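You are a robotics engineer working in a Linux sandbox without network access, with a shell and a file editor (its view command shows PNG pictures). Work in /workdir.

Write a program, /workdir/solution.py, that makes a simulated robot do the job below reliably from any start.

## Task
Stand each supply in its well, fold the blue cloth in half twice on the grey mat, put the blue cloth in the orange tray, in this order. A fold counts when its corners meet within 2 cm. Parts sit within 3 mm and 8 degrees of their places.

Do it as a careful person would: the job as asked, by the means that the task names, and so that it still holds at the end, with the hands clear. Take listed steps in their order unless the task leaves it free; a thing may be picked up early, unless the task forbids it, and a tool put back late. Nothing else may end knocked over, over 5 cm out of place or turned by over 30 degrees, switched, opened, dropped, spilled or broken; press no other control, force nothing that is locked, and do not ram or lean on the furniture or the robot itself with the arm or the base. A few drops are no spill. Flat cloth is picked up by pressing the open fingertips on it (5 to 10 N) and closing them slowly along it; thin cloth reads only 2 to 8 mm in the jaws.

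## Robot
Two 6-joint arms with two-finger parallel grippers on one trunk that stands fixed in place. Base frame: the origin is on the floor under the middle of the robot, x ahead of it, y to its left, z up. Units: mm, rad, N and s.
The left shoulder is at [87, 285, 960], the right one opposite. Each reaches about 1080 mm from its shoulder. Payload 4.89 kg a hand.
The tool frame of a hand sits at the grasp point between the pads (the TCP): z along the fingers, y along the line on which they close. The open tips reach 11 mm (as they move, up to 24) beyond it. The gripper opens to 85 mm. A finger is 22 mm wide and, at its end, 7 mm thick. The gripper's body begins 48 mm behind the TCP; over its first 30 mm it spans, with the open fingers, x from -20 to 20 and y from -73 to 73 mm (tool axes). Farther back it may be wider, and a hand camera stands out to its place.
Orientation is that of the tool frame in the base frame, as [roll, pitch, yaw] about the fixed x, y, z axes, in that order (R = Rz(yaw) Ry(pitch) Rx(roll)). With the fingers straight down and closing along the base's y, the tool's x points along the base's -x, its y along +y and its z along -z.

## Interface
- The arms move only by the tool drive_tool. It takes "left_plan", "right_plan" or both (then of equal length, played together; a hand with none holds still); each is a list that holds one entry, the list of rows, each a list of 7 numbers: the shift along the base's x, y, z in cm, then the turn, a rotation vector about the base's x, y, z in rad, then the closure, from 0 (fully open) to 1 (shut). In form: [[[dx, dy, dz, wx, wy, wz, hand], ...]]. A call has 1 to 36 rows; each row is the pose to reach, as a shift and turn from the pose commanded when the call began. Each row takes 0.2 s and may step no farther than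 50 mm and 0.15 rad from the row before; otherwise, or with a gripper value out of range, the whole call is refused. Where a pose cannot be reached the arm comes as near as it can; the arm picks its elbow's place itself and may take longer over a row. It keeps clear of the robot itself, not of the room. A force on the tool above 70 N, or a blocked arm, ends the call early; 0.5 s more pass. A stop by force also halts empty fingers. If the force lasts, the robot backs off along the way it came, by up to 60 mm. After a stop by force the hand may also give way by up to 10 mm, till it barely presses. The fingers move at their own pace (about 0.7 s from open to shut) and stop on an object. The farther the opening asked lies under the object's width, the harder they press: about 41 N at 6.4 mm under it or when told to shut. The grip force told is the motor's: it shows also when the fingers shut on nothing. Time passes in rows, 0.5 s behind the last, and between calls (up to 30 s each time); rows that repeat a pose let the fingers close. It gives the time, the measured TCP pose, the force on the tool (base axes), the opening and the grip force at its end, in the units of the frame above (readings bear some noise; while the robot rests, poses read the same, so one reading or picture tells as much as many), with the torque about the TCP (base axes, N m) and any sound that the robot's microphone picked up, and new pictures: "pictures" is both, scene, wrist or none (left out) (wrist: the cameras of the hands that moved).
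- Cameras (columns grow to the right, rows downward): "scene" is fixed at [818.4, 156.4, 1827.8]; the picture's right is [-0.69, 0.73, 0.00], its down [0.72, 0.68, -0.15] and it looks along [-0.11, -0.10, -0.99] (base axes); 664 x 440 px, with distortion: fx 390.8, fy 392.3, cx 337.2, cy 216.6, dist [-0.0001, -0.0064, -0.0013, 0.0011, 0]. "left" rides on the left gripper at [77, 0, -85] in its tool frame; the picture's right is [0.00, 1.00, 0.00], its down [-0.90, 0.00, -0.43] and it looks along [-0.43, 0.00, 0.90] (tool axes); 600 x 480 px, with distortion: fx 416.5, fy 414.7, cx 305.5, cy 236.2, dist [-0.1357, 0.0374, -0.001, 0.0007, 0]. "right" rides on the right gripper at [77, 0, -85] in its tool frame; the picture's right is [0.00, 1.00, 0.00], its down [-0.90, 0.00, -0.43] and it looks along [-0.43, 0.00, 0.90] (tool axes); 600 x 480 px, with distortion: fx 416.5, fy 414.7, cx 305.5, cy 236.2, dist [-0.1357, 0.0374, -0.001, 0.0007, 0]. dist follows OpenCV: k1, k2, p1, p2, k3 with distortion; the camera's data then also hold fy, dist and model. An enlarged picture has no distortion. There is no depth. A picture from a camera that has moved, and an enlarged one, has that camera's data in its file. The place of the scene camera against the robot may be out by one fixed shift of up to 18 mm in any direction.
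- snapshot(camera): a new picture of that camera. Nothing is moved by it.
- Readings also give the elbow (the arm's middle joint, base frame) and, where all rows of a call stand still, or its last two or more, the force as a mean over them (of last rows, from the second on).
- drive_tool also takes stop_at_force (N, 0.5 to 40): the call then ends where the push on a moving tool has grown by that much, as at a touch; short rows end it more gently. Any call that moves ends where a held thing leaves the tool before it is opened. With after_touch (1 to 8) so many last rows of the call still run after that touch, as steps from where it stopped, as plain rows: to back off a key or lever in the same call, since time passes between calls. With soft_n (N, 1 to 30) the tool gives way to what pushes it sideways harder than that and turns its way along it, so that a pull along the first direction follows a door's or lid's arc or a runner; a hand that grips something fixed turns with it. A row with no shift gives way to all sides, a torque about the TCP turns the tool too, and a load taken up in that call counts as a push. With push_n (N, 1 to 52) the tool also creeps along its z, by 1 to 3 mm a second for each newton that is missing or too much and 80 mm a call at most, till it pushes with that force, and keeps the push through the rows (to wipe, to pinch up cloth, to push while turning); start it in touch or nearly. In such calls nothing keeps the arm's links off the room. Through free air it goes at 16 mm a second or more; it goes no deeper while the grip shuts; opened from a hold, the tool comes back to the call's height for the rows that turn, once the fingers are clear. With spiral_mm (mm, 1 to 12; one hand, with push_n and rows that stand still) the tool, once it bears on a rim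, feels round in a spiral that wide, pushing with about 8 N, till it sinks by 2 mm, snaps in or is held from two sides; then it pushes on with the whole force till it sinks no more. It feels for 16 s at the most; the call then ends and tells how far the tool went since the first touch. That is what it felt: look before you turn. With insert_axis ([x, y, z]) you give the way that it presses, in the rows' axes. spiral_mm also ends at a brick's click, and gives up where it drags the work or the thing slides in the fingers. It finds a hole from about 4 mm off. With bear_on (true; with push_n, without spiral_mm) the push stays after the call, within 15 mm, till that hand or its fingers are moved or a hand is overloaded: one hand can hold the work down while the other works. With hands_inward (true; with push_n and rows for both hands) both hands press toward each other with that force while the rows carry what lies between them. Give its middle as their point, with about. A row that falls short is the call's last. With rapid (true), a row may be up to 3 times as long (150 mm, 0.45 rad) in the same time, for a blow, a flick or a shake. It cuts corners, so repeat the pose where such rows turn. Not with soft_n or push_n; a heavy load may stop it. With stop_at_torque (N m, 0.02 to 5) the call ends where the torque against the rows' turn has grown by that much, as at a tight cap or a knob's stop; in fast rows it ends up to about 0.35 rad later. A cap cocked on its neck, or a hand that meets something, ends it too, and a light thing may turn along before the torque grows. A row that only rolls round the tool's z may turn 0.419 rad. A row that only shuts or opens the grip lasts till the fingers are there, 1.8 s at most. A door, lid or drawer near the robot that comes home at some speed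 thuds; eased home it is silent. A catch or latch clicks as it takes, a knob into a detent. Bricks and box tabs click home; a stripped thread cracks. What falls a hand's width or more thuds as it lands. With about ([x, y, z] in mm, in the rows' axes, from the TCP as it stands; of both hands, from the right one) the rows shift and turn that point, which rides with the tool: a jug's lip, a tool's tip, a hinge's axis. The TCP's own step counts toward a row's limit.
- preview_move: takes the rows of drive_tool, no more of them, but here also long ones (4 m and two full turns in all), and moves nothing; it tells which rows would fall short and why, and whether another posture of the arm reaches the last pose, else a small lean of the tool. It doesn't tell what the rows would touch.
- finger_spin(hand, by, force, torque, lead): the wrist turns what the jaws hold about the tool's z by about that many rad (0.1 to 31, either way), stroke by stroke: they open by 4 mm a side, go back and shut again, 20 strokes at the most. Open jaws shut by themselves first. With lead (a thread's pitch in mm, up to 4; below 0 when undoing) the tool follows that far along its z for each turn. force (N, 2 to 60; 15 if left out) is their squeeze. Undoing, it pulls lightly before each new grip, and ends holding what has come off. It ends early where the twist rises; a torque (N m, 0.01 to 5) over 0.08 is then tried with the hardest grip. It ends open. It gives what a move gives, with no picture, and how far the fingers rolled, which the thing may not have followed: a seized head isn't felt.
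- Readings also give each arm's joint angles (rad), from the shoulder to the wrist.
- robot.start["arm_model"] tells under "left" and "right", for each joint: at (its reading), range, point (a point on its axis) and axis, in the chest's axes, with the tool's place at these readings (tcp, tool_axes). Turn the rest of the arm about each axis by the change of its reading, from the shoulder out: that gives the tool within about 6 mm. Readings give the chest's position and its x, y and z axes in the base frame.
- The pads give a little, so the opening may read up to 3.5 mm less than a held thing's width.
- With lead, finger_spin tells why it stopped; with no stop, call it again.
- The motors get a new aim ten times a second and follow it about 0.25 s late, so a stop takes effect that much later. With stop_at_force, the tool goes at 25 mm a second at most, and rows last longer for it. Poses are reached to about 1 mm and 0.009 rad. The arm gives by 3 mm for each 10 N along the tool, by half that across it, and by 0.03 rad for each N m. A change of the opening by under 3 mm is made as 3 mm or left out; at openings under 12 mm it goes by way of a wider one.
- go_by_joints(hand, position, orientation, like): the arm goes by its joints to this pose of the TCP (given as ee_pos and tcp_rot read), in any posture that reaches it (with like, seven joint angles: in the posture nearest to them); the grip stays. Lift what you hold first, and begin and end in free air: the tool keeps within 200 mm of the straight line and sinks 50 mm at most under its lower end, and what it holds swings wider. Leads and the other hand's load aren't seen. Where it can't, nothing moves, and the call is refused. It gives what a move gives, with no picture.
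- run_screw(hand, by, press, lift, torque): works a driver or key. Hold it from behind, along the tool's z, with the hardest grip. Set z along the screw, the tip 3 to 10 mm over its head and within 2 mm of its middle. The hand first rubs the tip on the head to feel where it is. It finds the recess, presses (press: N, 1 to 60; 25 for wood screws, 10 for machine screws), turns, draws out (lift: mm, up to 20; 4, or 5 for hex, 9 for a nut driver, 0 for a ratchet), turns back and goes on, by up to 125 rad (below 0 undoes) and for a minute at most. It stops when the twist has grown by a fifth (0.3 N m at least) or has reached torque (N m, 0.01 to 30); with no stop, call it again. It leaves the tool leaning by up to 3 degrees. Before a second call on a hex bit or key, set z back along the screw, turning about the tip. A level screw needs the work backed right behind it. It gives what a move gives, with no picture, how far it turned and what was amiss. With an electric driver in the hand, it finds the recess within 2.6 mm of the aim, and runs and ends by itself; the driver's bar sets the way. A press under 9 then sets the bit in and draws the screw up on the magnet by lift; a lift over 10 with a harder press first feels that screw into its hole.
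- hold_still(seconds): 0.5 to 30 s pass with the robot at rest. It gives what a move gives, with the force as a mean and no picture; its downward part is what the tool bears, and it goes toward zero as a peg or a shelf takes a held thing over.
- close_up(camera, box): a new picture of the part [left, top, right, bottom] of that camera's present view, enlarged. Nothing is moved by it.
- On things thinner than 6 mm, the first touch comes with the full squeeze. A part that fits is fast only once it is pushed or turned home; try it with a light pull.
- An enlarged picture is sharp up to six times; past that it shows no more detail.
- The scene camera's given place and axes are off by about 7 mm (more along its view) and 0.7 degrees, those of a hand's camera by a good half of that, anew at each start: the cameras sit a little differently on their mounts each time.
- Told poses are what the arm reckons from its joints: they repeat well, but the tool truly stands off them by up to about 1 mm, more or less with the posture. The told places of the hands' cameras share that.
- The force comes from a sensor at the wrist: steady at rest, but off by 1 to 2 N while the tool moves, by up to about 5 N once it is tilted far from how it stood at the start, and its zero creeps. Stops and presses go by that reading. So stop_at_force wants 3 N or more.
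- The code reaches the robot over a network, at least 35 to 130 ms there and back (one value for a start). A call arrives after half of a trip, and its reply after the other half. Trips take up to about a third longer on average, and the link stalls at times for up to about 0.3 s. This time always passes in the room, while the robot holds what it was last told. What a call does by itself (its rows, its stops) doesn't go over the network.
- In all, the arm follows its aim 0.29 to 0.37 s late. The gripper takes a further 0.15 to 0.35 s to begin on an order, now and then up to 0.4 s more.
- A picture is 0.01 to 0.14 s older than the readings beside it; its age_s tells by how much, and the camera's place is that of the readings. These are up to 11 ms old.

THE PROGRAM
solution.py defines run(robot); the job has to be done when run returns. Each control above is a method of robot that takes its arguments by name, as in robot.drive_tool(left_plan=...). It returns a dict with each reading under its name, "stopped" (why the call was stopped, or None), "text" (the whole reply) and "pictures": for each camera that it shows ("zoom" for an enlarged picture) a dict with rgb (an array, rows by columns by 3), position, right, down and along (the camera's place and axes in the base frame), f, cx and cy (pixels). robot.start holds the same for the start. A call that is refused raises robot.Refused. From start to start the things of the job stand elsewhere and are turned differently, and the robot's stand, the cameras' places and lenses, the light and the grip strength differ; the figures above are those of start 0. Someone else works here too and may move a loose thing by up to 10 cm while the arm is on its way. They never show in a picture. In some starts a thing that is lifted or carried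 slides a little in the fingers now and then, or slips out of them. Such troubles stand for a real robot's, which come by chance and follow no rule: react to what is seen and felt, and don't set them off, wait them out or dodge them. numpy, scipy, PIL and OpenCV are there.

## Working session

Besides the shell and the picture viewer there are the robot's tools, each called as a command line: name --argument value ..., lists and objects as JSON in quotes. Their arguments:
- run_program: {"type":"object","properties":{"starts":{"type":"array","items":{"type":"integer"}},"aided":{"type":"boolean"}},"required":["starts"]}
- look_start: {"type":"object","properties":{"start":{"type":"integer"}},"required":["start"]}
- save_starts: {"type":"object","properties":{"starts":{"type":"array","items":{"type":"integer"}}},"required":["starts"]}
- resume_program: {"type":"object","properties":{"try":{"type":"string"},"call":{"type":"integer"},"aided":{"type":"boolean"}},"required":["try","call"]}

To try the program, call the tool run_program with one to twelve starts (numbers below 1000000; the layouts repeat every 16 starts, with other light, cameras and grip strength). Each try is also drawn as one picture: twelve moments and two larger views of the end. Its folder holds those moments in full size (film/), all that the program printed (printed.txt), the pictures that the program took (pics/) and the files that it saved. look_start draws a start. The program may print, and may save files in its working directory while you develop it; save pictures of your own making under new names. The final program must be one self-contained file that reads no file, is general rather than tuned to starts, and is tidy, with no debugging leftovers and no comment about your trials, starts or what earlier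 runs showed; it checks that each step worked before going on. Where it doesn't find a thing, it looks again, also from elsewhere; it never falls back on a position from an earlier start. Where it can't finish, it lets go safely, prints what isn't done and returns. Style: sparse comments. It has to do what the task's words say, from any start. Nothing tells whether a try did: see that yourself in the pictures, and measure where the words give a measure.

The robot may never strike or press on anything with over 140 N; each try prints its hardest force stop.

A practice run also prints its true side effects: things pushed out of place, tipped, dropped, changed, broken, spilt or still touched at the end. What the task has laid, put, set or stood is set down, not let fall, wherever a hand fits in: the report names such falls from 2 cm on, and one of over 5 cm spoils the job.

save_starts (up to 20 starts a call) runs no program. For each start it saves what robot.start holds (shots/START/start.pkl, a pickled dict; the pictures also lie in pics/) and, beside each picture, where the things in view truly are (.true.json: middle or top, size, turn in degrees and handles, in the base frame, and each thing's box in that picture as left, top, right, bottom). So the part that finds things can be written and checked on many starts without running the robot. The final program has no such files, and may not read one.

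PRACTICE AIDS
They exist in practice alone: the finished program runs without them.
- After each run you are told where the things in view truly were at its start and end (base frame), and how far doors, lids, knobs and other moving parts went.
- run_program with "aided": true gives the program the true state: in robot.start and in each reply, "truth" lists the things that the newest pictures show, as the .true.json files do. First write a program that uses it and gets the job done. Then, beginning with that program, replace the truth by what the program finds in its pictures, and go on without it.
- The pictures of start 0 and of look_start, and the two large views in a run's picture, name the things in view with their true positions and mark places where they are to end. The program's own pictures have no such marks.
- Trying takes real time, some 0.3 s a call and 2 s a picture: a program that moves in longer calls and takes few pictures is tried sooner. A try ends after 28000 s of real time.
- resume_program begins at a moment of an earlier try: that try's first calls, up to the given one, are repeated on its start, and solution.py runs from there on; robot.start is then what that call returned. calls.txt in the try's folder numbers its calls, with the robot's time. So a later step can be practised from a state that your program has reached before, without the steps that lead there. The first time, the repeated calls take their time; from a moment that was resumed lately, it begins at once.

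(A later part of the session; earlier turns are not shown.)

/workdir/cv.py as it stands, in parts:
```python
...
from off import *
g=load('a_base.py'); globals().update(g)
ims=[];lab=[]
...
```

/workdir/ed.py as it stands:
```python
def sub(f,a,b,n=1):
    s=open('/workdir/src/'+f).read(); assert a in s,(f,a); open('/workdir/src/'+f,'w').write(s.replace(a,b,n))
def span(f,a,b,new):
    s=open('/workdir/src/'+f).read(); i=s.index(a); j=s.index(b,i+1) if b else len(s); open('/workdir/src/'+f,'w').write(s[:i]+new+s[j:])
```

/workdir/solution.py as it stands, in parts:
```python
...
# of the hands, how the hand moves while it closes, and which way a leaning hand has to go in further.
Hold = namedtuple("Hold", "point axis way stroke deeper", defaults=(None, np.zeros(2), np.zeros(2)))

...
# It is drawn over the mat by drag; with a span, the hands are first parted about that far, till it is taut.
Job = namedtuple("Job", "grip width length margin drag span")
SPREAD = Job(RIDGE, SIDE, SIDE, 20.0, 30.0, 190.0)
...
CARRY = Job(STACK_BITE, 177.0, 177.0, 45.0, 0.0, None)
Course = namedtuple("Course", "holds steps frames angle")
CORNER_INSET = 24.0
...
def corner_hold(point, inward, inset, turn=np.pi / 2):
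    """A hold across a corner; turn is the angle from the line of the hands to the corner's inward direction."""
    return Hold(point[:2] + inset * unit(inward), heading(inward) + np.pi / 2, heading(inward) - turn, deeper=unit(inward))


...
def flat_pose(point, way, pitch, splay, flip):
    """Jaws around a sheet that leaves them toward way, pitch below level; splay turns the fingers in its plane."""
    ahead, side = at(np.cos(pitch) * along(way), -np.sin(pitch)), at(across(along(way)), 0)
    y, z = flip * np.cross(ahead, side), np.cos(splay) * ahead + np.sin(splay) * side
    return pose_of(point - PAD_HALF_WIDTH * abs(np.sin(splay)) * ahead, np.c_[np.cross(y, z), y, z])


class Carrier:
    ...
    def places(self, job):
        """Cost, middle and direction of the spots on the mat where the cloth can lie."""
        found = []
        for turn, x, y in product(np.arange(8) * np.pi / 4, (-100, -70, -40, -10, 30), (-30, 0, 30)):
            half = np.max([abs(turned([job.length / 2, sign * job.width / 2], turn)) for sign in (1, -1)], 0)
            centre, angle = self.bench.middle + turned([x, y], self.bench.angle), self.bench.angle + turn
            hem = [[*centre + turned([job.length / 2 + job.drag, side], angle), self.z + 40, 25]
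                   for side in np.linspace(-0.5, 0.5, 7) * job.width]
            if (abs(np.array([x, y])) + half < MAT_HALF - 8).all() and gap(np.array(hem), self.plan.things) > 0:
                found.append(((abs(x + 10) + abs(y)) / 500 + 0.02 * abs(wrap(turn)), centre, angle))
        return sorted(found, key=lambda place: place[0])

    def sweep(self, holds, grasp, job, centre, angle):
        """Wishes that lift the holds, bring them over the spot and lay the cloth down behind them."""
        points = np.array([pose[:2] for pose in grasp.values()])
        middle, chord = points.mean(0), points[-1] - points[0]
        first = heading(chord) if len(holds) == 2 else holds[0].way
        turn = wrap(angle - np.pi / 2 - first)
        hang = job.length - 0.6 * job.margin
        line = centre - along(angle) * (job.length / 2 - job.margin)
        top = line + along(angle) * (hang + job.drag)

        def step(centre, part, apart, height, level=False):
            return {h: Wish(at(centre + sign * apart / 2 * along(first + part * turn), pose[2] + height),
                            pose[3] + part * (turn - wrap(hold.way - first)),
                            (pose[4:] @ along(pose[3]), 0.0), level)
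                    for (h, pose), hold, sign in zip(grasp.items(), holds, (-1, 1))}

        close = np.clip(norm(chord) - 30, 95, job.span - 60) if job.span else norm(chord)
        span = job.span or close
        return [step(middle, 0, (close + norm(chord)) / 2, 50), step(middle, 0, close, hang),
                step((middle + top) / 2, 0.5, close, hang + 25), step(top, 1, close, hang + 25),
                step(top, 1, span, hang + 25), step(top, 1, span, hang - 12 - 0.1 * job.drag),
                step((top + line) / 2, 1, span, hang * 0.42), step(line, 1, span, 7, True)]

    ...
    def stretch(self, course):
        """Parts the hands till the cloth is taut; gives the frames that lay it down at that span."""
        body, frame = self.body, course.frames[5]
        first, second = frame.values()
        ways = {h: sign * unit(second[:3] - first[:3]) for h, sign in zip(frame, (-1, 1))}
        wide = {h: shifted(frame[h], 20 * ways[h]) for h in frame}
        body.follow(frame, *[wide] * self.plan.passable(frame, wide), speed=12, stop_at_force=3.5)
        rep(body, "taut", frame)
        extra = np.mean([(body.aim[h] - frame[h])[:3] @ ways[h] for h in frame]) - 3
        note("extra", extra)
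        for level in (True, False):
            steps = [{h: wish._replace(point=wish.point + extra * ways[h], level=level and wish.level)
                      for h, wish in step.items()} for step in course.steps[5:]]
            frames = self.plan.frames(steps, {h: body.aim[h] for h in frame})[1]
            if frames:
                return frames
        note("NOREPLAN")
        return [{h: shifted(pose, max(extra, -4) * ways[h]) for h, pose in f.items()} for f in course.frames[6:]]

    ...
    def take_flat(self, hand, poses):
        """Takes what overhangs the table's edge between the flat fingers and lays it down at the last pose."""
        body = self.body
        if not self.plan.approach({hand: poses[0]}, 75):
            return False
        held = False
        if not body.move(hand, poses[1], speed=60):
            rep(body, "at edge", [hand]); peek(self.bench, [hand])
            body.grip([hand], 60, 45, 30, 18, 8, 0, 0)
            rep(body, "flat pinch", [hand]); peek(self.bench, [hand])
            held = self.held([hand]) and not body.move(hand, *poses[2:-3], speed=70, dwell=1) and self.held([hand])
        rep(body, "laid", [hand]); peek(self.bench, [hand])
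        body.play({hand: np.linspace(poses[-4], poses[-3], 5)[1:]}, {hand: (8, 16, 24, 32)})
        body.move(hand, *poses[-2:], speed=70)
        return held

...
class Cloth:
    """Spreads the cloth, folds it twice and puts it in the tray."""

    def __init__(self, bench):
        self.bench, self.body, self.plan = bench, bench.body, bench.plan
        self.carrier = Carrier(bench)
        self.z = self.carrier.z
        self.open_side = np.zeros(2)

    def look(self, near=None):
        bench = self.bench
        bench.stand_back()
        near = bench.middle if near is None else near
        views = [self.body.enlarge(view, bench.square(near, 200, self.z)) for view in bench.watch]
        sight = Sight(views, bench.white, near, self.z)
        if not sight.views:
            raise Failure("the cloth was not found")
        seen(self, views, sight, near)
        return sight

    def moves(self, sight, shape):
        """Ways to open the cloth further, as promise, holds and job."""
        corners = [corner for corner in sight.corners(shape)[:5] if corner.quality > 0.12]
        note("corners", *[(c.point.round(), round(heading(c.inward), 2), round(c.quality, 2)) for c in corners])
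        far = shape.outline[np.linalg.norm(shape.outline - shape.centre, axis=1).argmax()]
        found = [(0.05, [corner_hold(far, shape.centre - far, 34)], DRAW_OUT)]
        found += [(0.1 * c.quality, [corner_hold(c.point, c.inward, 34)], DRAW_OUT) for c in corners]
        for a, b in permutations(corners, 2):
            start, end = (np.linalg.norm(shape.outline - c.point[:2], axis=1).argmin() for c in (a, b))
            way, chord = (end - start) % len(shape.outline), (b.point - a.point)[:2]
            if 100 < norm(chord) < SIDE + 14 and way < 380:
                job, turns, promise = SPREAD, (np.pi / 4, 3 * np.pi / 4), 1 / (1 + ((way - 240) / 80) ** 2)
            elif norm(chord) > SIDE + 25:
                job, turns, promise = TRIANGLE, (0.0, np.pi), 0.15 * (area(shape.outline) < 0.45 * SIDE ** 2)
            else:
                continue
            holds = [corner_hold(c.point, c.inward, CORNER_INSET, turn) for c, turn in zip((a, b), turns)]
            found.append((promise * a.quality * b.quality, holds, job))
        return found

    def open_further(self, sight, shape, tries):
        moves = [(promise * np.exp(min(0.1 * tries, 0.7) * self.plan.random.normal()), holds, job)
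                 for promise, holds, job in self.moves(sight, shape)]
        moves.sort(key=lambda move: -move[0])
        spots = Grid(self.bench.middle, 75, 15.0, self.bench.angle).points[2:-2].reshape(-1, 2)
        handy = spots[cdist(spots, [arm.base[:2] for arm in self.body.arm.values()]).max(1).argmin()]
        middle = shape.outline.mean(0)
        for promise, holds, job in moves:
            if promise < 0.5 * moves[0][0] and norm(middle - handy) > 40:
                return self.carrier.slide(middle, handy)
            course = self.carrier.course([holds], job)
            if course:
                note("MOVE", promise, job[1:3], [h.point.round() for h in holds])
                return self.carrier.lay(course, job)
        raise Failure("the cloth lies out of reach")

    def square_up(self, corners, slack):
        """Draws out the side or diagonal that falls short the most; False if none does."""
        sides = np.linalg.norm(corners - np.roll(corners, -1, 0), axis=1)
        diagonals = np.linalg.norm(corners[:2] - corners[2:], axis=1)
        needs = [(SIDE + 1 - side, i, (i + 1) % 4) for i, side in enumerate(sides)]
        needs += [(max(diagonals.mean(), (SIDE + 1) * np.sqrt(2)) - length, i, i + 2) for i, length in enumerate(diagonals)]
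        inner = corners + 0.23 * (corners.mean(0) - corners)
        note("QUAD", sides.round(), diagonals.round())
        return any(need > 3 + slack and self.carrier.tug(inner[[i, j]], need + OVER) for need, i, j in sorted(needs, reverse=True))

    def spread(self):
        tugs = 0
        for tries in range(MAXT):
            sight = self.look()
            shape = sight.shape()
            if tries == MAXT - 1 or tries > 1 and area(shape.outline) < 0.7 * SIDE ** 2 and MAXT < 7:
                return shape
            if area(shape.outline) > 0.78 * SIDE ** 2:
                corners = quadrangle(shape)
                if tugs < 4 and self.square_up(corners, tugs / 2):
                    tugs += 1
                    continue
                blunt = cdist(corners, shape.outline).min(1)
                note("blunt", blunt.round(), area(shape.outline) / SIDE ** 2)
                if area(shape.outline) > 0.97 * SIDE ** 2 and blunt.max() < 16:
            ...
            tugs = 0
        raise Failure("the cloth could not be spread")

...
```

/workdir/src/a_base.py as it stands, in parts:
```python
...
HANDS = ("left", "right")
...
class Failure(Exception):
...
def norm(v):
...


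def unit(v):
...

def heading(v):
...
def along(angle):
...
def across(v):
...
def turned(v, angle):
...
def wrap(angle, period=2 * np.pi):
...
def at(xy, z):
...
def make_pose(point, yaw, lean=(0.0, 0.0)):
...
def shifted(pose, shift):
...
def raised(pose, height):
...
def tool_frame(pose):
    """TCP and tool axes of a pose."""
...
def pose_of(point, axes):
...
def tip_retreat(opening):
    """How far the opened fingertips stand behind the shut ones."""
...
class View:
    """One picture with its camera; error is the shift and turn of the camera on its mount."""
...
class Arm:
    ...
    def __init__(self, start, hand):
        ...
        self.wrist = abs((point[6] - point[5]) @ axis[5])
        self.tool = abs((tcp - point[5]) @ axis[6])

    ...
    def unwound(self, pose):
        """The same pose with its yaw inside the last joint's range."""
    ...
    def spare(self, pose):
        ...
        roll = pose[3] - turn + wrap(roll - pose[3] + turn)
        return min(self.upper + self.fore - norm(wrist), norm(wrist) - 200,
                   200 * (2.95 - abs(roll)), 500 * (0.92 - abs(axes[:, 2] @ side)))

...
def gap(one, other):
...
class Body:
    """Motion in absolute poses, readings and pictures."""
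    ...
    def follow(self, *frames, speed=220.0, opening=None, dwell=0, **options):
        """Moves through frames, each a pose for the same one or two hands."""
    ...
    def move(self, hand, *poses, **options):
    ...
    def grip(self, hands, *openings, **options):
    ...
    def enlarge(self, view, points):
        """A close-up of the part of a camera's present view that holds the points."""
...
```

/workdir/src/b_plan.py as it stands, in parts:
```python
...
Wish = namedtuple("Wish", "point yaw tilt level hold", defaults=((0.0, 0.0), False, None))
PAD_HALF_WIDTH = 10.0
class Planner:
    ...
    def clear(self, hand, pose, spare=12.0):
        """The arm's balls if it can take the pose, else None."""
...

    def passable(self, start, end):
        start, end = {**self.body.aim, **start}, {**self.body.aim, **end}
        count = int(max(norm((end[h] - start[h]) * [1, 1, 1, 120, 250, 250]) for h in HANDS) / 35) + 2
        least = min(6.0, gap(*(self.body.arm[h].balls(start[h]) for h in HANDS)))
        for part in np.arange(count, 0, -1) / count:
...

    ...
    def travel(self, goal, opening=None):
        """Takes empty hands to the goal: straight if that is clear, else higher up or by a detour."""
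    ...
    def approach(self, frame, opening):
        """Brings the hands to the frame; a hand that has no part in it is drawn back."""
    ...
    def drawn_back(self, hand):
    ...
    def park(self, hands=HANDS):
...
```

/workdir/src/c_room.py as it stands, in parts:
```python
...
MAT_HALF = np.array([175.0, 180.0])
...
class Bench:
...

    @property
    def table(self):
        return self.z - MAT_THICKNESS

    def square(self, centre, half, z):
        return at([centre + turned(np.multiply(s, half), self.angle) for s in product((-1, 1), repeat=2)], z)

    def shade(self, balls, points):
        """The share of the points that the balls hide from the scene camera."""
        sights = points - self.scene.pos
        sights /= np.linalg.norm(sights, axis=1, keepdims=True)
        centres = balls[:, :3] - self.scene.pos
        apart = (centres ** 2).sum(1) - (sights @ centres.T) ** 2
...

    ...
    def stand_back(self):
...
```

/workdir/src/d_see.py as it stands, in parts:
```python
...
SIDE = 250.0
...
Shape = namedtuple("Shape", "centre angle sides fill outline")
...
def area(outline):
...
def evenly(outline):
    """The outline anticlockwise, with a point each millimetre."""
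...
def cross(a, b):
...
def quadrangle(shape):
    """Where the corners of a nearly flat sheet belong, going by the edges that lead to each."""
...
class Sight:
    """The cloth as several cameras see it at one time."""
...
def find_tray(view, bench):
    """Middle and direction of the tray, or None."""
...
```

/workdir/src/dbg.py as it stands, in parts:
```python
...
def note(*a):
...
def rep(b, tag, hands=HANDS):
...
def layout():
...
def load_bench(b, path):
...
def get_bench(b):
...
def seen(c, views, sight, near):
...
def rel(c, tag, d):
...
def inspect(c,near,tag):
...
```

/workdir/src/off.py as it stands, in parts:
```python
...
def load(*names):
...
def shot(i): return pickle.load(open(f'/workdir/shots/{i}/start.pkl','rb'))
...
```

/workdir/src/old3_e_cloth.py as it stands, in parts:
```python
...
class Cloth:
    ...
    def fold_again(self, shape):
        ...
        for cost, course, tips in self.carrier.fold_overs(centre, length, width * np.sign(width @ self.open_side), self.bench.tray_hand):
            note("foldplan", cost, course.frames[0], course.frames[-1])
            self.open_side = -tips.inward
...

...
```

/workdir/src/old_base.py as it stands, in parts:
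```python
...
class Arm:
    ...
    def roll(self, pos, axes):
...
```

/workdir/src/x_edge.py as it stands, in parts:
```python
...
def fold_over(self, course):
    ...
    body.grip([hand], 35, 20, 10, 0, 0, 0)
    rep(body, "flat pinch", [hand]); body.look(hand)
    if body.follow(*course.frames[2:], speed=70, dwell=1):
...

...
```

View /workdir/view/m.png

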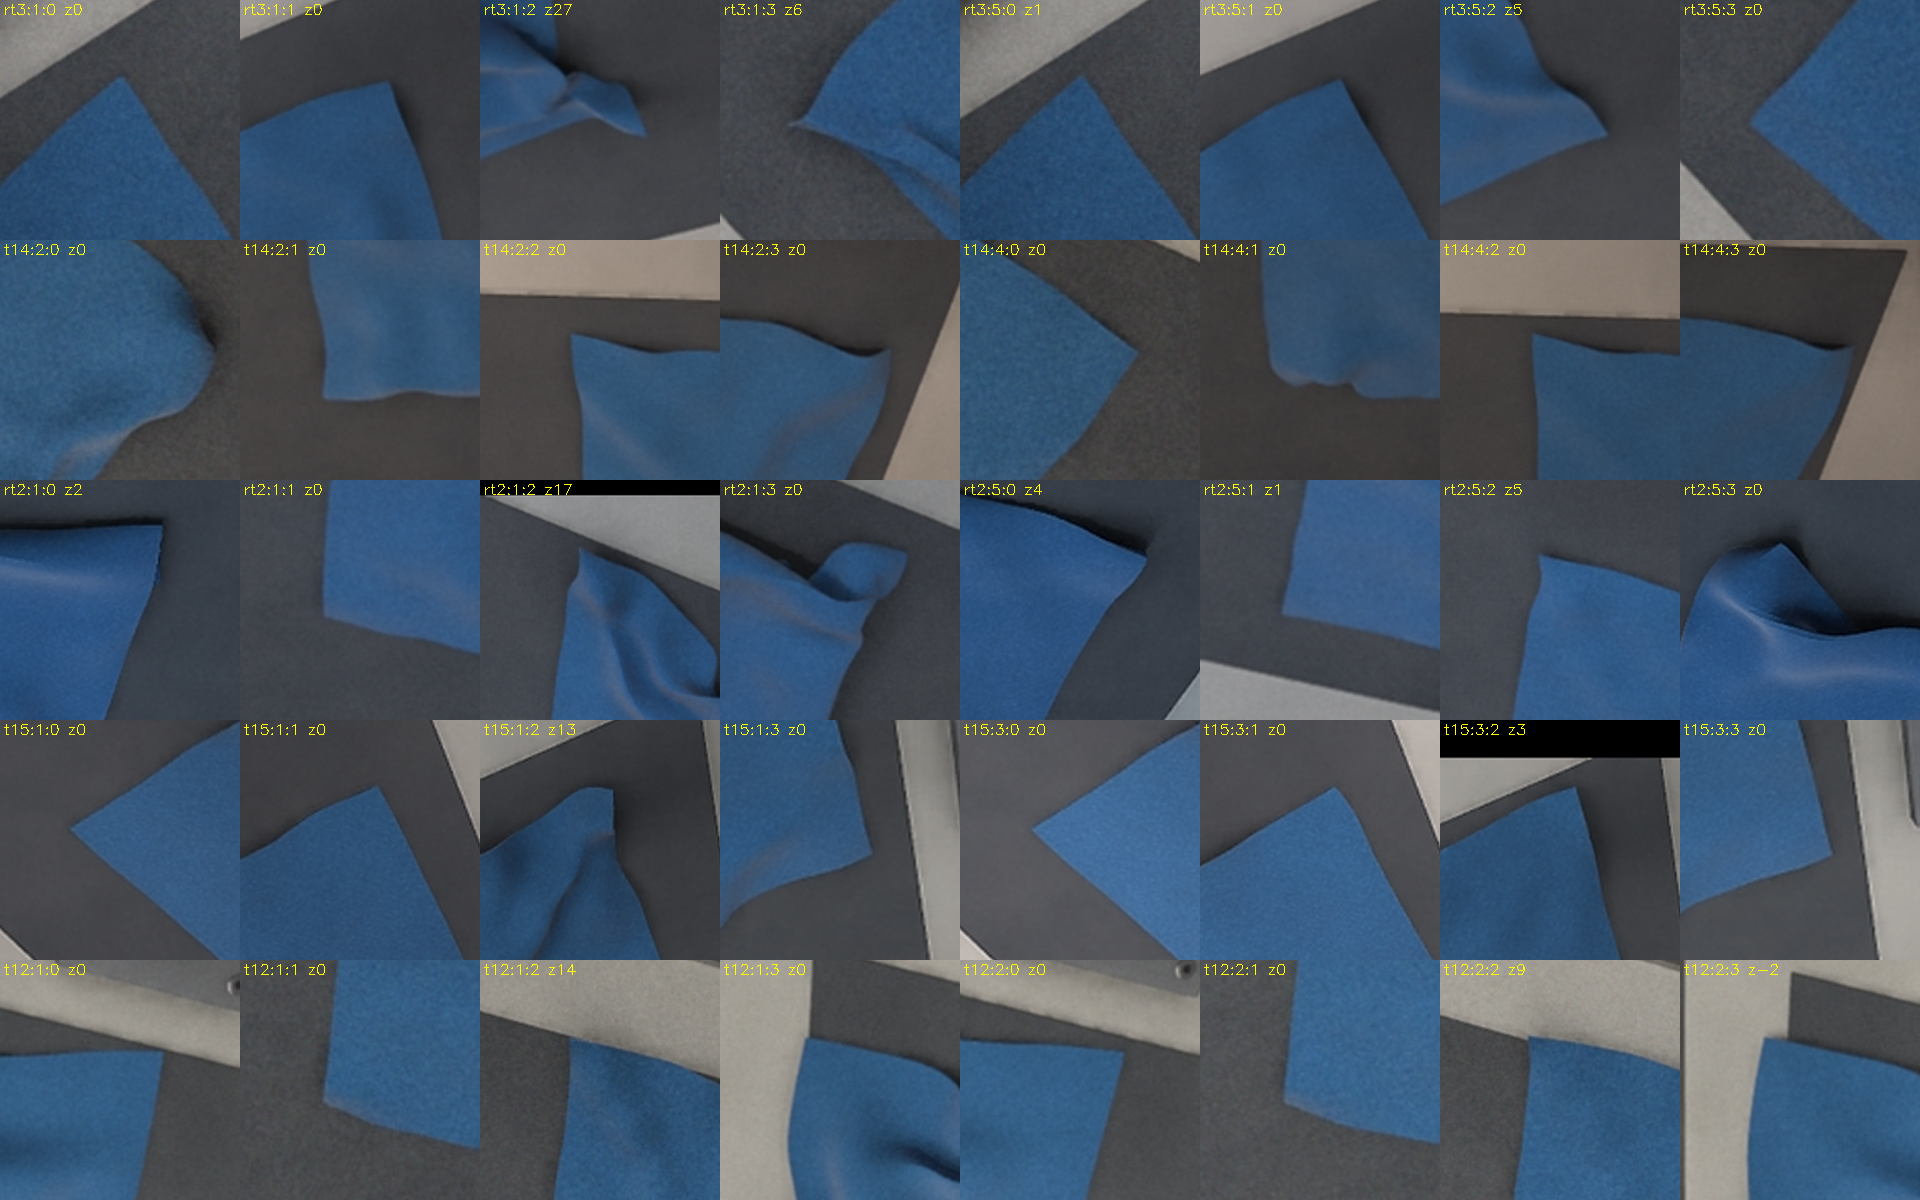

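```bash
cd /workdir && cp src/e_cloth.py src/old4_e_cloth.py && python3 - <<'E'
from ed import *
sub('a_base.py','''        return min(self.upper + self.fore - norm(wrist), norm(wrist) - 200,
''','''        bend = (self.fore ** 2 + wrist @ wrist - self.upper ** 2) / (2 * self.fore * norm(wrist))
        pitch = (np.arctan2(wrist[:2] @ along(turn), wrist[2]) + np.arccos(np.clip(bend, -1, 1))
                 + np.arctan2(ahead[2], ahead[:2] @ along(turn)))
        return min(self.upper + self.fore - norm(wrist), norm(wrist) - 200, 200 * (self.pitch_limit - pitch),
''')
sub('a_base.py','''        self.tool = abs(''','''        self.pitch_limit = model["range"][4][1]
        self.tool = abs(''')
E
cat > src/e_cloth.py <<'E'


# ---------------------------------------------------------------- handling the cloth

# Fingertips on the cloth: the point between them, the heading they close along, the heading that is to lie
# along the line of the hands, the stroke that leads to the point, and where a leaning hand goes in further.
Hold = namedtuple("Hold", "point axis way stroke deeper", defaults=(None, np.zeros(2), np.zeros(2)))

# The cloth ends as a rectangle of width and length that begins margin before the line of the hands.
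# It is drawn over the mat by drag; with a span, the hands are first parted about that far, till it is taut.
Job = namedtuple("Job", "width length margin drag span")
SPREAD = Job(SIDE, SIDE, 20.0, 30.0, 190.0)
TRIANGLE = Job(320.0, 177.0, 0.0, 30.0, 285.0)
DRAW_OUT = Job(130.0, 310.0, 15.0, 0.0, None)
Course = namedtuple("Course", "steps frames")
CORNER_INSET = 24.0
PINCH_OPENING = 48.0
PRESS_OPENING = 70.0
FLAT_OPENING = 75.0
SIDE_OVERHANG = 26.0
TIP_OVERHANG = 36.0
EDGE_GAP = 4.0
FOLD_INSET = 26.0
FOLD_OVER = 0.0


def corner_hold(point, inward, inset, turn=np.pi / 2):
    """A hold across a corner; turn is the angle from the line of the hands to the corner's inward direction."""
    return Hold(point[:2] + inset * unit(inward), heading(inward) + np.pi / 2, heading(inward) - turn,
                deeper=unit(inward))


def flat_pose(point, way, pitch, splay, flip):
    """Jaws around a sheet that leaves them toward way, pitch below level; splay turns the fingers in its plane."""
    ahead, side = at(np.cos(pitch) * along(way), -np.sin(pitch)), at(across(along(way)), 0)
    y, z = flip * np.cross(ahead, side), np.cos(splay) * ahead + np.sin(splay) * side
    return pose_of(point - PAD_HALF_WIDTH * abs(np.sin(splay)) * ahead, np.c_[np.cross(y, z), y, z])


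class FromAbove:
    """What the fingertips do on top of the cloth: pinch it up and lay it out, tug it, slide it."""

    def __init__(self, bench):
        self.bench, self.body, self.plan = bench, bench.body, bench.plan
        self.z = bench.z + 2

    def grasps(self, holds):
        """Ways for the hands to take the holds, as cost and poses in the holds' order, cheapest first."""
        found = []
        for order, flips in product(permutations(HANDS, len(holds)), product((1, -1), repeat=len(holds))):
            wishes = {}
            for hand, hold, flip in zip(order, holds, flips):
                pose = self.body.arm[hand].unwound(make_pose(at(hold.point, self.z), hold.axis + flip * np.pi / 2))
                wishes[hand] = Wish(pose[:3], pose[3], level=True, hold=hold)
            cost, frame = self.plan.frame(wishes)
            if frame:
                found.append((cost, {h: frame[h] for h in order}))
        return sorted(found, key=lambda grasp: grasp[0])

    def places(self, job):
        """Cost, middle and direction of the spots on the mat where the cloth can lie."""
        found = []
        for turn, x, y in product(np.arange(8) * np.pi / 4, (-75, -45, -15, 20), (-35, 0, 35)):
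            half = np.max([abs(turned([job.length / 2, sign * job.width / 2], turn)) for sign in (1, -1)], 0)
            centre, angle = self.bench.middle + turned([x, y], self.bench.angle), self.bench.angle + turn
            hem = [[*centre + turned([job.length / 2 + job.drag, side], angle), self.z + 40, 25]
                   for side in np.linspace(-0.5, 0.5, 7) * job.width]
            if (abs(np.array([x + 18, y])) + half < MAT_HALF + [12, 0]).all() and gap(np.array(hem), self.plan.things) > 0:
                found.append(((abs(x + 15) + abs(y)) / 400 + 0.02 * abs(wrap(turn)), centre, angle))
        return sorted(found, key=lambda place: place[0])

    def sweep(self, holds, grasp, job, centre, angle):
        """Wishes that lift the holds, bring them over the spot and lay the cloth down behind them."""
        points = np.array([pose[:2] for pose in grasp.values()])
        middle, chord = points.mean(0), points[-1] - points[0]
        first = heading(chord) if len(holds) == 2 else holds[0].way
        turn = wrap(angle - np.pi / 2 - first)
        hang = job.length - 0.6 * job.margin
        line = centre - along(angle) * (job.length / 2 - job.margin)
        top = line + along(angle) * (hang + job.drag)

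        def step(centre, part, apart, height, level=False):
            return {h: Wish(at(centre + sign * apart / 2 * along(first + part * turn), pose[2] + height),
                            pose[3] + part * (turn - wrap(hold.way - first)),
                            (pose[4:] @ along(pose[3]), 0.0), level)
                    for (h, pose), hold, sign in zip(grasp.items(), holds, (-1, 1))}

        close = np.clip(norm(chord) - 30, 95, job.span - 60) if job.span else norm(chord)
        span = job.span or close
        return [step(middle, 0, (close + norm(chord)) / 2, 50), step(middle, 0, close, hang),
                step((middle + top) / 2, 0.5, close, hang + 25), step(top, 1, close, hang + 25),
                step(top, 1, span, hang + 25), step(top, 1, span, hang - 12 - 0.1 * job.drag),
                step((top + line) / 2, 1, span, hang * 0.42), step(line, 1, span, 7, True)]

    def course(self, holds, job):
        """The cheapest course from the holds to a spot on the mat."""
        least, best = np.inf, None
        grasps = self.grasps(holds)
        for (cost, centre, angle), (more, grasp) in product(self.places(job), grasps):
            steps = self.sweep(holds, grasp, job, centre, angle)
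            limit = 2 * (least - cost - more)
            if limit > 0 and self.plan.frames(steps[-1:], None, limit)[1]:
                total, frames = self.plan.frames(steps, grasp, limit)
                if frames:
                    least, best = cost + more + total / 2 - 0.05, Course(steps, [grasp] + frames)
        note("plan", job[:2], least, *([(h, p.round(2)) for h, p in f.items()] for f in (best.frames if best else [])[::8]))
        return best

    def touch(self, frame, opening):
        """Sets the open fingertips on the cloth."""
        if not self.plan.approach({h: raised(pose, 70) for h, pose in frame.items()}, opening):
            return False
        self.body.follow({h: raised(pose, 3 - tip_retreat(opening)) for h, pose in frame.items()}, speed=90)
        return True

    def rise(self, hands):
        self.body.follow({h: raised(self.body.aim[h], 70) for h in hands}, speed=110)

    def held(self, hands):
        return all(self.body.width(h) > 0.8 for h in hands)

    def pinch(self, hands):
        """Presses the fingertips down and closes them slowly along the cloth."""
        body = self.body
        body.grip(hands, *[PINCH_OPENING] * 5, *np.arange(PINCH_OPENING, -1, -4), 0, push_n=8)
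        rep(body, "pinch", hands)
        body.follow({h: raised(body.aim[h], 14) for h in hands}, speed=40, opening=0)
        rep(body, "lifted", hands)
        return self.held(hands)

    def stretch(self, course):
        """Parts the hands till the cloth is taut; gives the frames that lay it down at that span."""
        body, frame = self.body, course.frames[5]
        first, second = frame.values()
        ways = {h: sign * unit(second[:3] - first[:3]) for h, sign in zip(frame, (-1, 1))}
        wide = {h: shifted(frame[h], 20 * ways[h]) for h in frame}
        body.follow(frame, *[wide] * self.plan.passable(frame, wide), speed=12, stop_at_force=3.5)
        rep(body, "taut", frame)
        extra = np.mean([(body.aim[h] - frame[h])[:3] @ ways[h] for h in frame]) - 3
        note("extra", extra)
        for level in (True, False):
            steps = [{h: wish._replace(point=wish.point + extra * ways[h], level=level and wish.level)
                      for h, wish in step.items()} for step in course.steps[5:]]
            frames = self.plan.frames(steps, {h: body.aim[h] for h in frame})[1]
            if frames:
                return frames
        note("NOREPLAN")
        return [{h: shifted(pose, np.clip(extra, -4, 0) * ways[h]) for h, pose in f.items()} for f in course.frames[6:]]

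    def lay_out(self, course, job):
        body, frames = self.body, course.frames
        hands = list(frames[0])
        if not self.touch(frames[0], PINCH_OPENING):
            return
        if self.pinch(hands):
            if body.follow(*frames[1:5], speed=110, dwell=3):
                rep(body, "STOPPED", hands)
                self.plan.travel(frames[4])
            rep(body, "up", hands)
            frames = self.stretch(course) if job.span and self.held(hands) else frames[5:]
            if body.follow(*frames, speed=90, dwell=1):
                rep(body, "STOPPED", hands)
                body.follow(frames[-1], speed=90)
            rep(body, "down", hands)
        body.grip(hands, 15, 30, 45, 60)
        self.rise(hands)

    def tug(self, ends, amount):
        """Presses on two points and draws them apart."""
        body, way = self.body, unit(ends[1] - ends[0])
        holds = [Hold(end + sign * amount / 2 * way, heading(way) + np.pi / 2, stroke=sign * amount / 2 * way)
                 for end, sign in zip(ends, (-1, 1))]
        for _, frame in self.grasps(holds)[:2]:
            strokes = {h: hold.stroke for h, hold in zip(frame, holds)}
            if self.touch({h: shifted(frame[h], -strokes[h]) for h in frame}, 30):
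                body.grip(frame, *[30] * 4, push_n=4)
                body.follow({h: shifted(body.aim[h], strokes[h]) for h in frame}, speed=10, push_n=4, stop_at_force=6)
                rep(body, "tugged", frame)
                eased = {h: shifted(body.aim[h], at(-unit(strokes[h]), 2)) for h in frame}
                body.follow(eased, {h: raised(eased[h], 70) for h in frame}, speed=110)
                return True
        return False

    def slide(self, centre, angle, *stations):
        """Presses on the cloth with fingers spread along the angle and takes it through stations of place and turn."""
        body, hold = self.body, Hold(centre, angle)
        rows = np.array([[*centre, 0.0]] + [[*place, turn] for place, turn in stations])
        rows = np.vstack([np.linspace(a, b, 3 + int(abs(b[2] - a[2]) / 0.4))[1:] for a, b in zip(rows, rows[1:])])
        least, best = np.inf, None
        for cost, grasp in self.grasps([hold]):
            (hand, pose), = grasp.items()
            steps = [{hand: Wish(at(row, self.z), pose[3] + row[2], level=True, hold=hold)} for row in rows]
            more, frames = self.plan.frames(steps, grasp, least - cost)
            if frames:
                least, best = cost + more, [grasp] + frames
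        note("shove", least, stations)
        if best is None or not self.touch(best[0], PRESS_OPENING):
            return False
        (hand, first), = best[0].items()
        body.grip([hand], *[PRESS_OPENING] * 5, push_n=4)
        body.move(hand, *(raised(frame[hand], body.aim[hand][2] - first[2]) for frame in best[1:]),
                  speed=50, dwell=1, push_n=4)
        rep(body, "slid", [hand])
        self.rise([hand])
        return True


class FromTheEdge:
    """Takes what overhangs the table's edge between the flat fingers, which holds every layer in its place.

    A path is a cost and rows of point, way and pitch.
    """

    def __init__(self, bench):
        self.bench, self.body, self.plan = bench, bench.body, bench.plan
        self.z = bench.z + 2

    def before_edge(self, point, way):
        return point - way * (self.bench.inland(point) + EDGE_GAP) / (way @ self.bench.forward)

    def fold_paths(self, near, far):
        """Paths that bring the overhanging point near onto the point far."""
        way = unit(far - near)
        start = self.before_edge(far, way)
        chord = far + near - 2 * start + FOLD_OVER * way
        return [(first + (2.2 - last) / 2,
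                 [(at(start + part * chord, self.z + height), heading(way),
                   np.interp(part, (0, 0.4, 1), (first, min(last, np.pi / 2), last)))
                  for part, height in ((0, 0), (0.03, 28), (0.22, 72), (0.5, 85), (0.8, 62), (1, 16))])
                for first, last in product((0.15, 0.3, 0.45), (2.2, 1.9, 1.6, 1.3, 1.0, 0.8, 0.65))]

    def carry_paths(self, tip, inward, tray, tray_angle):
        """Paths that lift the folded cloth by its overhanging tip and lay it along a diagonal of the tray."""
        start, way = self.before_edge(tip, inward), heading(inward)
        hang = SIDE / np.sqrt(2) - norm(start - tip)
        paths = []
        for first, last, quarter in product((0.15, 0.3, 0.45), (0.9, 1.2), range(4)):
            turn = wrap(tray_angle + (quarter + 0.5) * np.pi / 2 - way)
            end = tray - along(way + turn) * (hang - SIDE / np.sqrt(8))
            top = end + along(way + turn) * (hang + 5)
            if abs(turn) < 1.7:
                rows = [(start, 0, 0, first), (start + 5 * inward, 40, 0, first), (start + 70 * inward, hang + 45, 0, last),
                        (top, hang + 45, turn, last), (top, hang - 5, turn, last),
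                        ((top + end) / 2, 0.6 * hang, turn, last), (end, 16, turn, last)]
                paths.append((first + last / 2 + abs(turn) / 5,
                              [(at(point, self.z + height), way + more, pitch) for point, height, more, pitch in rows]))
        return paths

    def ways(self, hand, paths):
        """Yields cost and poses of the paths that the hand can follow, with its way in and out, cheapest first."""
        options = product(paths, np.arange(-3, 4) * 0.22, (1, -1))
        for (cost, rows), splay, flip in sorted(options, key=lambda option: option[0][0] + option[1] ** 2):
            poses = np.array([flat_pose(*row, splay, flip) for row in rows])
            poses[0] = self.body.arm[hand].unwound(poses[0])
            poses[:, 3] = np.unwrap(poses[:, 3])
            away, closing = unit((poses[-1] - poses[-2])[:2]), tool_frame(poses[-1])[1][:, 1]
            opened = shifted(poses[-1], 16 * at(closing[:2] * np.sign(closing[:2] @ away), abs(closing[2])))
            poses = [shifted(poses[0], -50 * along(rows[0][1])), *poses,
                     opened, shifted(opened, 14 * away), shifted(opened, at(14 * away, 60))]
            if all(self.plan.clear(hand, pose) is not None for pose in poses[:1] + poses[:0:-1]):
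                yield cost + splay ** 2, poses

    def course(self, *path_lists):
        """Cost and frames of the best way to follow one path from each list."""
        least, best = np.inf, None
        drawn = {h: self.plan.drawn_back(h) for h in HANDS}
        for hands in permutations(HANDS, len(path_lists)):
            lists = [list(islice(self.ways(h, paths), 5 * len(hands))) for h, paths in zip(hands, path_lists)]
            for cost, ways in sorted(((sum(w[0] for w in ways), ways) for ways in product(*lists)), key=lambda c: c[0]):
                frames = [dict(zip(hands, poses)) for poses in zip(*(way[1] for way in ways))]
                if cost < least and all(self.plan.passable({**drawn, **a}, {**drawn, **b}, 10.0)
                                        for a, b in zip(frames, frames[1:])):
                    least, best = cost, frames
        return least, best

    def run(self, frames):
        """Tells whether the cloth was held all the way."""
        body, hands = self.body, list(frames[0])
        if not self.plan.approach(frames[0], FLAT_OPENING):
            return False
        if not body.follow(frames[1], speed=60):
            rep(body, "at edge", hands)
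            body.grip(hands, 60, 45, 30, 18, 8, 0, 0)
        rep(body, "flat pinch", hands)
        if not all(0.5 < body.width(h) < 15 for h in hands) and not BLIND:
            body.grip(hands, 20, 40, FLAT_OPENING)
            body.follow(frames[0], speed=60)
            return False
        stopped = body.follow(*frames[2:-3], speed=70, dwell=1)
        rep(body, "laid", hands)
        if stopped:
            body.follow(frames[-4], speed=70, dwell=1)
        body.play({h: np.linspace(frames[-4][h], frames[-3][h], 5)[1:] for h in hands}, {h: (8, 16, 24, 32) for h in hands})
        body.follow(*frames[-2:], speed=70)
        return not stopped


class Cloth:
    """Spreads the cloth, folds it twice and puts it in the tray."""

    def __init__(self, bench):
        self.bench, self.body, self.plan = bench, bench.body, bench.plan
        self.above, self.edge = FromAbove(bench), FromTheEdge(bench)
        self.z = self.above.z
        self.open_side = np.zeros(2)

    def look(self, near=None):
        bench = self.bench
        bench.stand_back()
        near = bench.middle - 25 * bench.forward if near is None else near
        views = [self.body.enlarge(view, bench.square(near, 210, self.z)) for view in bench.watch]
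        sight = Sight(views, bench.white, near, self.z)
        if not sight.views:
            raise Failure("the cloth was not found")
        seen(self, views, sight, near)
        return sight

    def moves(self, sight, shape):
        """Ways to open the cloth further, as promise, holds and job."""
        corners = [corner for corner in sight.corners(shape)[:5] if corner.quality > 0.12]
        note("corners", *[(c.point.round(), round(heading(c.inward), 2), round(c.quality, 2)) for c in corners])
        far = shape.outline[np.linalg.norm(shape.outline - shape.centre, axis=1).argmax()]
        found = [(0.05, [corner_hold(far, shape.centre - far, 34)], DRAW_OUT)]
        found += [(0.1 * c.quality, [corner_hold(c.point, c.inward, 34)], DRAW_OUT) for c in corners]
        for a, b in permutations(corners, 2):
            start, end = (np.linalg.norm(shape.outline - c.point[:2], axis=1).argmin() for c in (a, b))
            way, chord = (end - start) % len(shape.outline), (b.point - a.point)[:2]
            if 100 < norm(chord) < SIDE + 14 and way < 380:
                job, turns, promise = SPREAD, (np.pi / 4, 3 * np.pi / 4), 1 / (1 + ((way - 240) / 80) ** 2)
            elif norm(chord) > SIDE + 25:
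                job, turns, promise = TRIANGLE, (0.0, np.pi), 0.15 * (area(shape.outline) < 0.45 * SIDE ** 2)
            else:
                continue
            holds = [corner_hold(c.point, c.inward, CORNER_INSET, turn) for c, turn in zip((a, b), turns)]
            found.append((promise * a.quality * b.quality, holds, job))
        return found

    def bring_in_reach(self, middle, holds, job):
        """Slides the cloth to where the hands can take the holds."""
        for inland, aside, turn in product((150, 110), (0, 60, -60), (0, 0.6, -0.6)):
            goal = self.bench.place(inland, aside)
            moved = [Hold(goal + turned(h.point - middle, turn), h.axis + turn, h.way + turn) for h in holds]
            if min(self.bench.inland(h.point) for h in moved) > 35 and self.above.course(moved, job):
                return self.above.slide(middle, heading(holds[0].point - holds[-1].point), (goal, turn))
        return False

    def open_further(self, sight, shape, tries):
        moves = [(promise * np.exp(min(0.1 * tries, 0.7) * self.plan.random.normal()), holds, job)
                 for promise, holds, job in self.moves(sight, shape)]
        for promise, holds, job in sorted(moves, key=lambda move: -move[0]):
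            course = self.above.course(holds, job)
            if course:
                note("MOVE", promise, job[:2], [h.point.round() for h in holds])
                return self.above.lay_out(course, job)
            if self.bring_in_reach(shape.outline.mean(0), holds, job):
                return
        raise Failure("the cloth lies out of reach")

    def square_up(self, corners, slack):
        """Draws out the side or diagonal that falls short the most; False if none does."""
        sides = np.linalg.norm(corners - np.roll(corners, -1, 0), axis=1)
        diagonals = np.linalg.norm(corners[:2] - corners[2:], axis=1)
        needs = [(SIDE + 1 - side, i, (i + 1) % 4) for i, side in enumerate(sides)]
        needs += [(max(diagonals.mean(), (SIDE + 1) * np.sqrt(2)) - length, i, i + 2) for i, length in enumerate(diagonals)]
        inner = corners + 0.2 * (corners.mean(0) - corners)
        note("QUAD", sides.round(), diagonals.round())
        return any(need > 4 + slack and self.above.tug(inner[[i, j]], need + 3) for need, i, j in sorted(needs, reverse=True))

    def comb(self, middle, spot):
        """Lets a tucked spot hang over the table's edge, where it falls open, and draws the cloth back."""
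        turn = wrap(heading(self.bench.forward) - heading(middle - spot))
        home, out = self.bench.place(185, 0), self.bench.place(50, 0)
        note("COMB")
        return self.above.slide(middle, heading(middle - spot) + np.pi / 2, (home, turn), (out, turn), (home, turn))

    def spread(self):
        tugs = combs = 0
        for tries in range(MAXT):
            sight = self.look()
            shape = sight.shape()
            if area(shape.outline) > 0.76 * SIDE ** 2:
                corners = quadrangle(shape)
                blunt = cdist(corners, shape.outline).min(1)
                note("blunt", blunt.round(), area(shape.outline) / SIDE ** 2)
                if blunt.max() > 14 and combs < 2 and self.comb(corners.mean(0), corners[blunt.argmax()]):
                    combs += 1
                    continue
                if tugs < 5 and self.square_up(corners, tugs / 2):
                    tugs += 1
                    continue
                if area(shape.outline) > 0.97 * SIDE ** 2 and blunt.max() < 14:
                    return corners
            self.open_further(sight, shape, tries)
            tugs = combs = 0
        raise Failure("the cloth could not be spread")

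    def fold_course(self, corners, open_side):
        """The corners run anticlockwise from the near left one. A sheet is led by both sides, a strip by its open one."""
        sides = [(corners[0], corners[3], 1), (corners[1], corners[2], -1)]
        inset = FOLD_INSET * unit(corners[1] - corners[0])
        return self.edge.course(*(self.edge.fold_paths(near + sign * inset, far + sign * inset)
                                  for near, far, sign in sides if sign * inset @ open_side <= 0))

    def fold(self, corners):
        """Slides one end over the table's edge and lays it on the other end."""
        bench, middle = self.bench, corners.mean(0)
        found = []
        for first, aside in product(range(4), (0, -45, 45, -90, 90)):
            points = np.roll(corners, first, 0) - middle
            turn = wrap(bench.angle - np.pi / 2 - heading(points[1] - points[0]))
            points = np.array([turned(point, turn) for point in points])
            width = norm(points[1] - points[0])
            if norm(points[2] - points[1]) > 0.9 * SIDE and abs(aside) + width / 2 < MAT_HALF[1] and abs(turn) < 2.4:
                goal = bench.place(-points[0] @ bench.forward - SIDE_OVERHANG, aside)
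                cost = self.fold_course(goal + points, turned(self.open_side, turn))[0]
                found.append((cost + abs(turn) / 3 + norm(goal - middle) / 400, goal, turn, points))
        for cost, goal, turn, points in sorted(found, key=lambda way: way[0]):
            if cost < np.inf and self.above.slide(middle, bench.angle - turn + SHEET_AXIS * (not self.open_side.any()), (goal, turn)):
                break
        else:
            return False
        open_side = turned(self.open_side, turn)
        rel(self, "edge", bench.forward)
        corners = quadrangle(self.look().shape())
        corners = corners[cdist(goal + points, corners).argmin(1)]
        for near, far in ((0, 3), (1, 2)):
            corners[near] = corners[far] + unit(corners[near] - corners[far]) * norm(points[near] - points[far])
        note("overhang", -bench.inland(corners[:2]), corners.round().ravel())
        cost, frames = self.fold_course(corners, open_side)
        note("foldplan", cost)
        self.open_side = unit(open_side + bench.forward)
        return frames is not None and self.edge.run(frames)

    def stow(self, corners):
        bench, middle = self.bench, corners.mean(0)
        self.plan.park()
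        tray = find_tray(self.body.look("scene"), bench)
        inward = middle - corners[(corners @ self.open_side).argmax()]
        found = []
        for swing, aside in product((0, -0.25, 0.25), (0, -45, 45, -90, 90)):
            way = turned(bench.forward, swing)
            tip = bench.place(0, aside) - TIP_OVERHANG * way
            goal, turn = tip + norm(inward) * way, wrap(heading(way) - heading(inward))
            cost = self.edge.course(self.edge.carry_paths(tip, way, *tray))[0]
            found.append((cost + abs(turn) / 6 + abs(swing) / 2 + norm(goal - middle) / 400, goal, turn, tip, way))
        for cost, goal, turn, tip, way in sorted(found, key=lambda way: way[0]):
            if cost < np.inf and self.above.slide(middle, heading(inward) + np.pi / 2, (goal, turn)):
                break
        else:
            return False
        rel(self, "edge", bench.forward)
        self.look()
        cost, frames = self.edge.course(self.edge.carry_paths(tip, way, *tray))
        note("carryplan", cost, tip)
        self.open_side = unit(next(iter(frames[-1].values()))[:2] - tray[0])
        self.edge.run(frames)
        return tray[0]
E
python3 - <<'E'
from ed import *
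sub('b_plan.py','def passable(self, start, end):','def passable(self, start, end, least=None):')
sub('b_plan.py','least = min(6.0, gap','least = least or min(6.0, gap')
sub('c_room.py','    def square(self','''    @property
    def forward(self):
        return along(self.angle)

    def inland(self, points):
        """How far the points lie behind the table's near edge."""
        return points @ self.forward - self.plan.front[2]

    def place(self, inland, aside):
        return self.middle + turned([inland - self.inland(self.middle), aside], self.angle)

    def square(self''')
E
cat > src/exp.py <<'E'

QUICK=True
MAXT=9
BLIND=True
def run(robot):
    global SHEET_AXIS
    b = Body(robot)
    be = get_bench(b)
    be.plan.things=np.array([[*be.middle+turned([30,y],be.angle),790,45] for y in (230,280,330,380,430)])
    c = Cloth(be); k=layout(); SHEET_AXIS=k%2*np.pi/2
    q=c.spread()
    if not c.fold(q): return
    sh=c.look().shape(); rel(c,'F1',be.forward)
    if sh.sides[1]>150 or not c.fold(quadrangle(sh)): return
    sh=c.look().shape(); rel(c,'F2',be.forward)
    tray=c.stow(quadrangle(sh)); be.plan.park(); rel(c,'TRAY',c.open_side)
    inspect(c,tray,'tray')
E
./build.sh a_base.py b_plan.py c_room.py d_see.py e_cloth.py dbg.py exp.py logwrap.py
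cat > /tmp/t3.py <<'E'
import sys; sys.path.insert(0,'/workdir/src')
from off import *
import time
g=load('a_base.py','b_plan.py','c_room.py','d_see.py','e_cloth.py','dbg.py'); globals().update(g)
class R: pass
def play(self,poses,openings,**o):
    for h in poses: self.aim[h]=poses[h][-1]
Body.play=play; Body.width=lambda s,h:3; Body.look=lambda *a:None
g.update(rep=lambda *a:None,rel=lambda *a:None,peek=lambda *a:None,SHEET_AXIS=0,BLIND=True)
def rect(c,an,s):
    o=evenly(np.vstack([np.linspace(c+turned(np.multiply(a,s)/2,an),c+turned(np.multiply(b_,s)/2,an),300) for a,b_ in (((1,1),(-1,1)),((-1,1),(-1,-1)),((-1,-1),(1,-1)),((1,-1),(1,1)))]))
    return Shape(c,an,np.array(s,float),1,o)
for s in map(int,sys.argv[1:]):
    r=R(); r.start=shot(s); b=Body(r); be=load_bench(b,sorted(glob.glob(f'/workdir/runs/*_start{s}/bench.pkl'))[-1])
    be.plan.things=np.array([[*be.middle+turned([30,y],be.angle),790,45] for y in (230,280,330,380,430)])
    C=Cloth(be); print('\nstart',s,be.middle.round(),end=' '); tray=be.middle+turned([-15,-320],be.angle); g['find_tray']=lambda *a:(tray,be.angle)
    t=[time.time()]; last=[0]
    def nt(*a):
        if a[0]=='shove': last[0]=a[2][-1][0]; a=(f'shove{turned(last[0]-be.middle,-be.angle).round()}',a[1])
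        if a[0] in('overhang','corners','extra','MOVE') or a[0]=='plan' and a[1]==np.inf: return
        print(f'[{time.time()-t[0]:.0f}s',a[0],np.round(a[1],2) if a[0][0].islower() else '',end='] '); t[0]=time.time()
    g['note']=nt
    vs,wh,near,z,*_=pickle.load(open(sorted(glob.glob(f'/workdir/runs/02[89]_start{s}/k001_look.pkl')+glob.glob(f'/workdir/runs/033_start{s}/k001_look.pkl'))[-1],'rb'))
    S=Sight([View(*x) for x in vs],wh,near,z); C.open_further(S,S.shape(),0); be.stand_back()
    class L:
        def shape(s): be.stand_back(); return rect(last[0],be.angle,size)
    C.look=L; size=(252,252)
    C.fold(quadrangle(rect(be.middle-20*be.forward,be.angle+.2,size))); size=(252,126); C.open_side=be.forward
    C.fold(quadrangle(rect(last[0]+63*be.forward,be.angle+np.pi/2,size)))
    C.stow(quadrangle(rect(last[0]+63*be.forward,be.angle,(126,126)))); be.plan.park()
E
timeout 570 python3 /tmp/t3.py 4 5 7 8 15 | cut -c1-1200
```

```text
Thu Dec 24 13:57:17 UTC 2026

start 4 [ 575. -577.] [0s plan [250. 250.]] [0s plan [250. 250.]] [0s plan [250. 250.]] [1s plan [250. 250.]] [0s plan [250. 250.]] [0s plan [250. 250.]] [2s plan [250. 250.]] [0s plan [250. 250.]] [0s plan [250. 250.]] [1s plan [250. 250.]] [0s plan [250. 250.]] [2s plan [250. 250.]] [1s plan [250. 250.]] [2s plan [250. 250.]] [0s plan [250. 250.]] [2s plan [250. 250.]] [0s plan [250. 250.]] [1s plan [250. 250.]] [0s shove[-65.  -0.] 0.0] [15s shove[-115.   90.] 0.0] [0s foldplan 0.35] [6s shove[-162.   90.] 0.0] [0s carryplan 1.06] 
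start 5 [862.   2.] [0s plan [250. 250.]] [1s plan [250. 250.]] [1s plan [250. 250.]] [0s shove[-65.   0.] 0.44] [5s shove[-115.    0.] 0.0] [1s foldplan 0.9] [2s shove[-115.  -45.] 0.0] [0s foldplan 0.45] [4s shove[-162.  -45.] 0.0] [0s carryplan 0.76] 
start 7 [863. -99.] [2s plan [250. 250.]] [5s shove[-115.   -0.] 0.0] [1s foldplan 1.0] [2s shove[-115.   -0.] 0.0] [0s foldplan 0.45] [3s shove[-162.   -0.] 0.0] [0s carryplan 0.76] 
start 8 [ 816. -150.] [2s plan [250. 250.]] [4s shove[-115.   45.] 0.0] [0s foldplan 1.05] [2s shove[-115.   45.] 0.0] [0s foldplan 0.45] [4s shove[-162.   45.] 0.0] [0s carryplan 0.76] 
start 15 [814.  46.] [4s plan [250. 250.]] [4s shove[-115.  -45.] 0.0] [0s foldplan 0.9] [1s TRAVEL TROUBLE ] [1s TRAVEL TROUBLE ] [1s TRAVEL TROUBLE ] [2s shove[-115.  -45.] 0.0] [0s foldplan 0.45] [4s shove[-162.  -45.] 0.0] [0s carryplan 0.76] 
```

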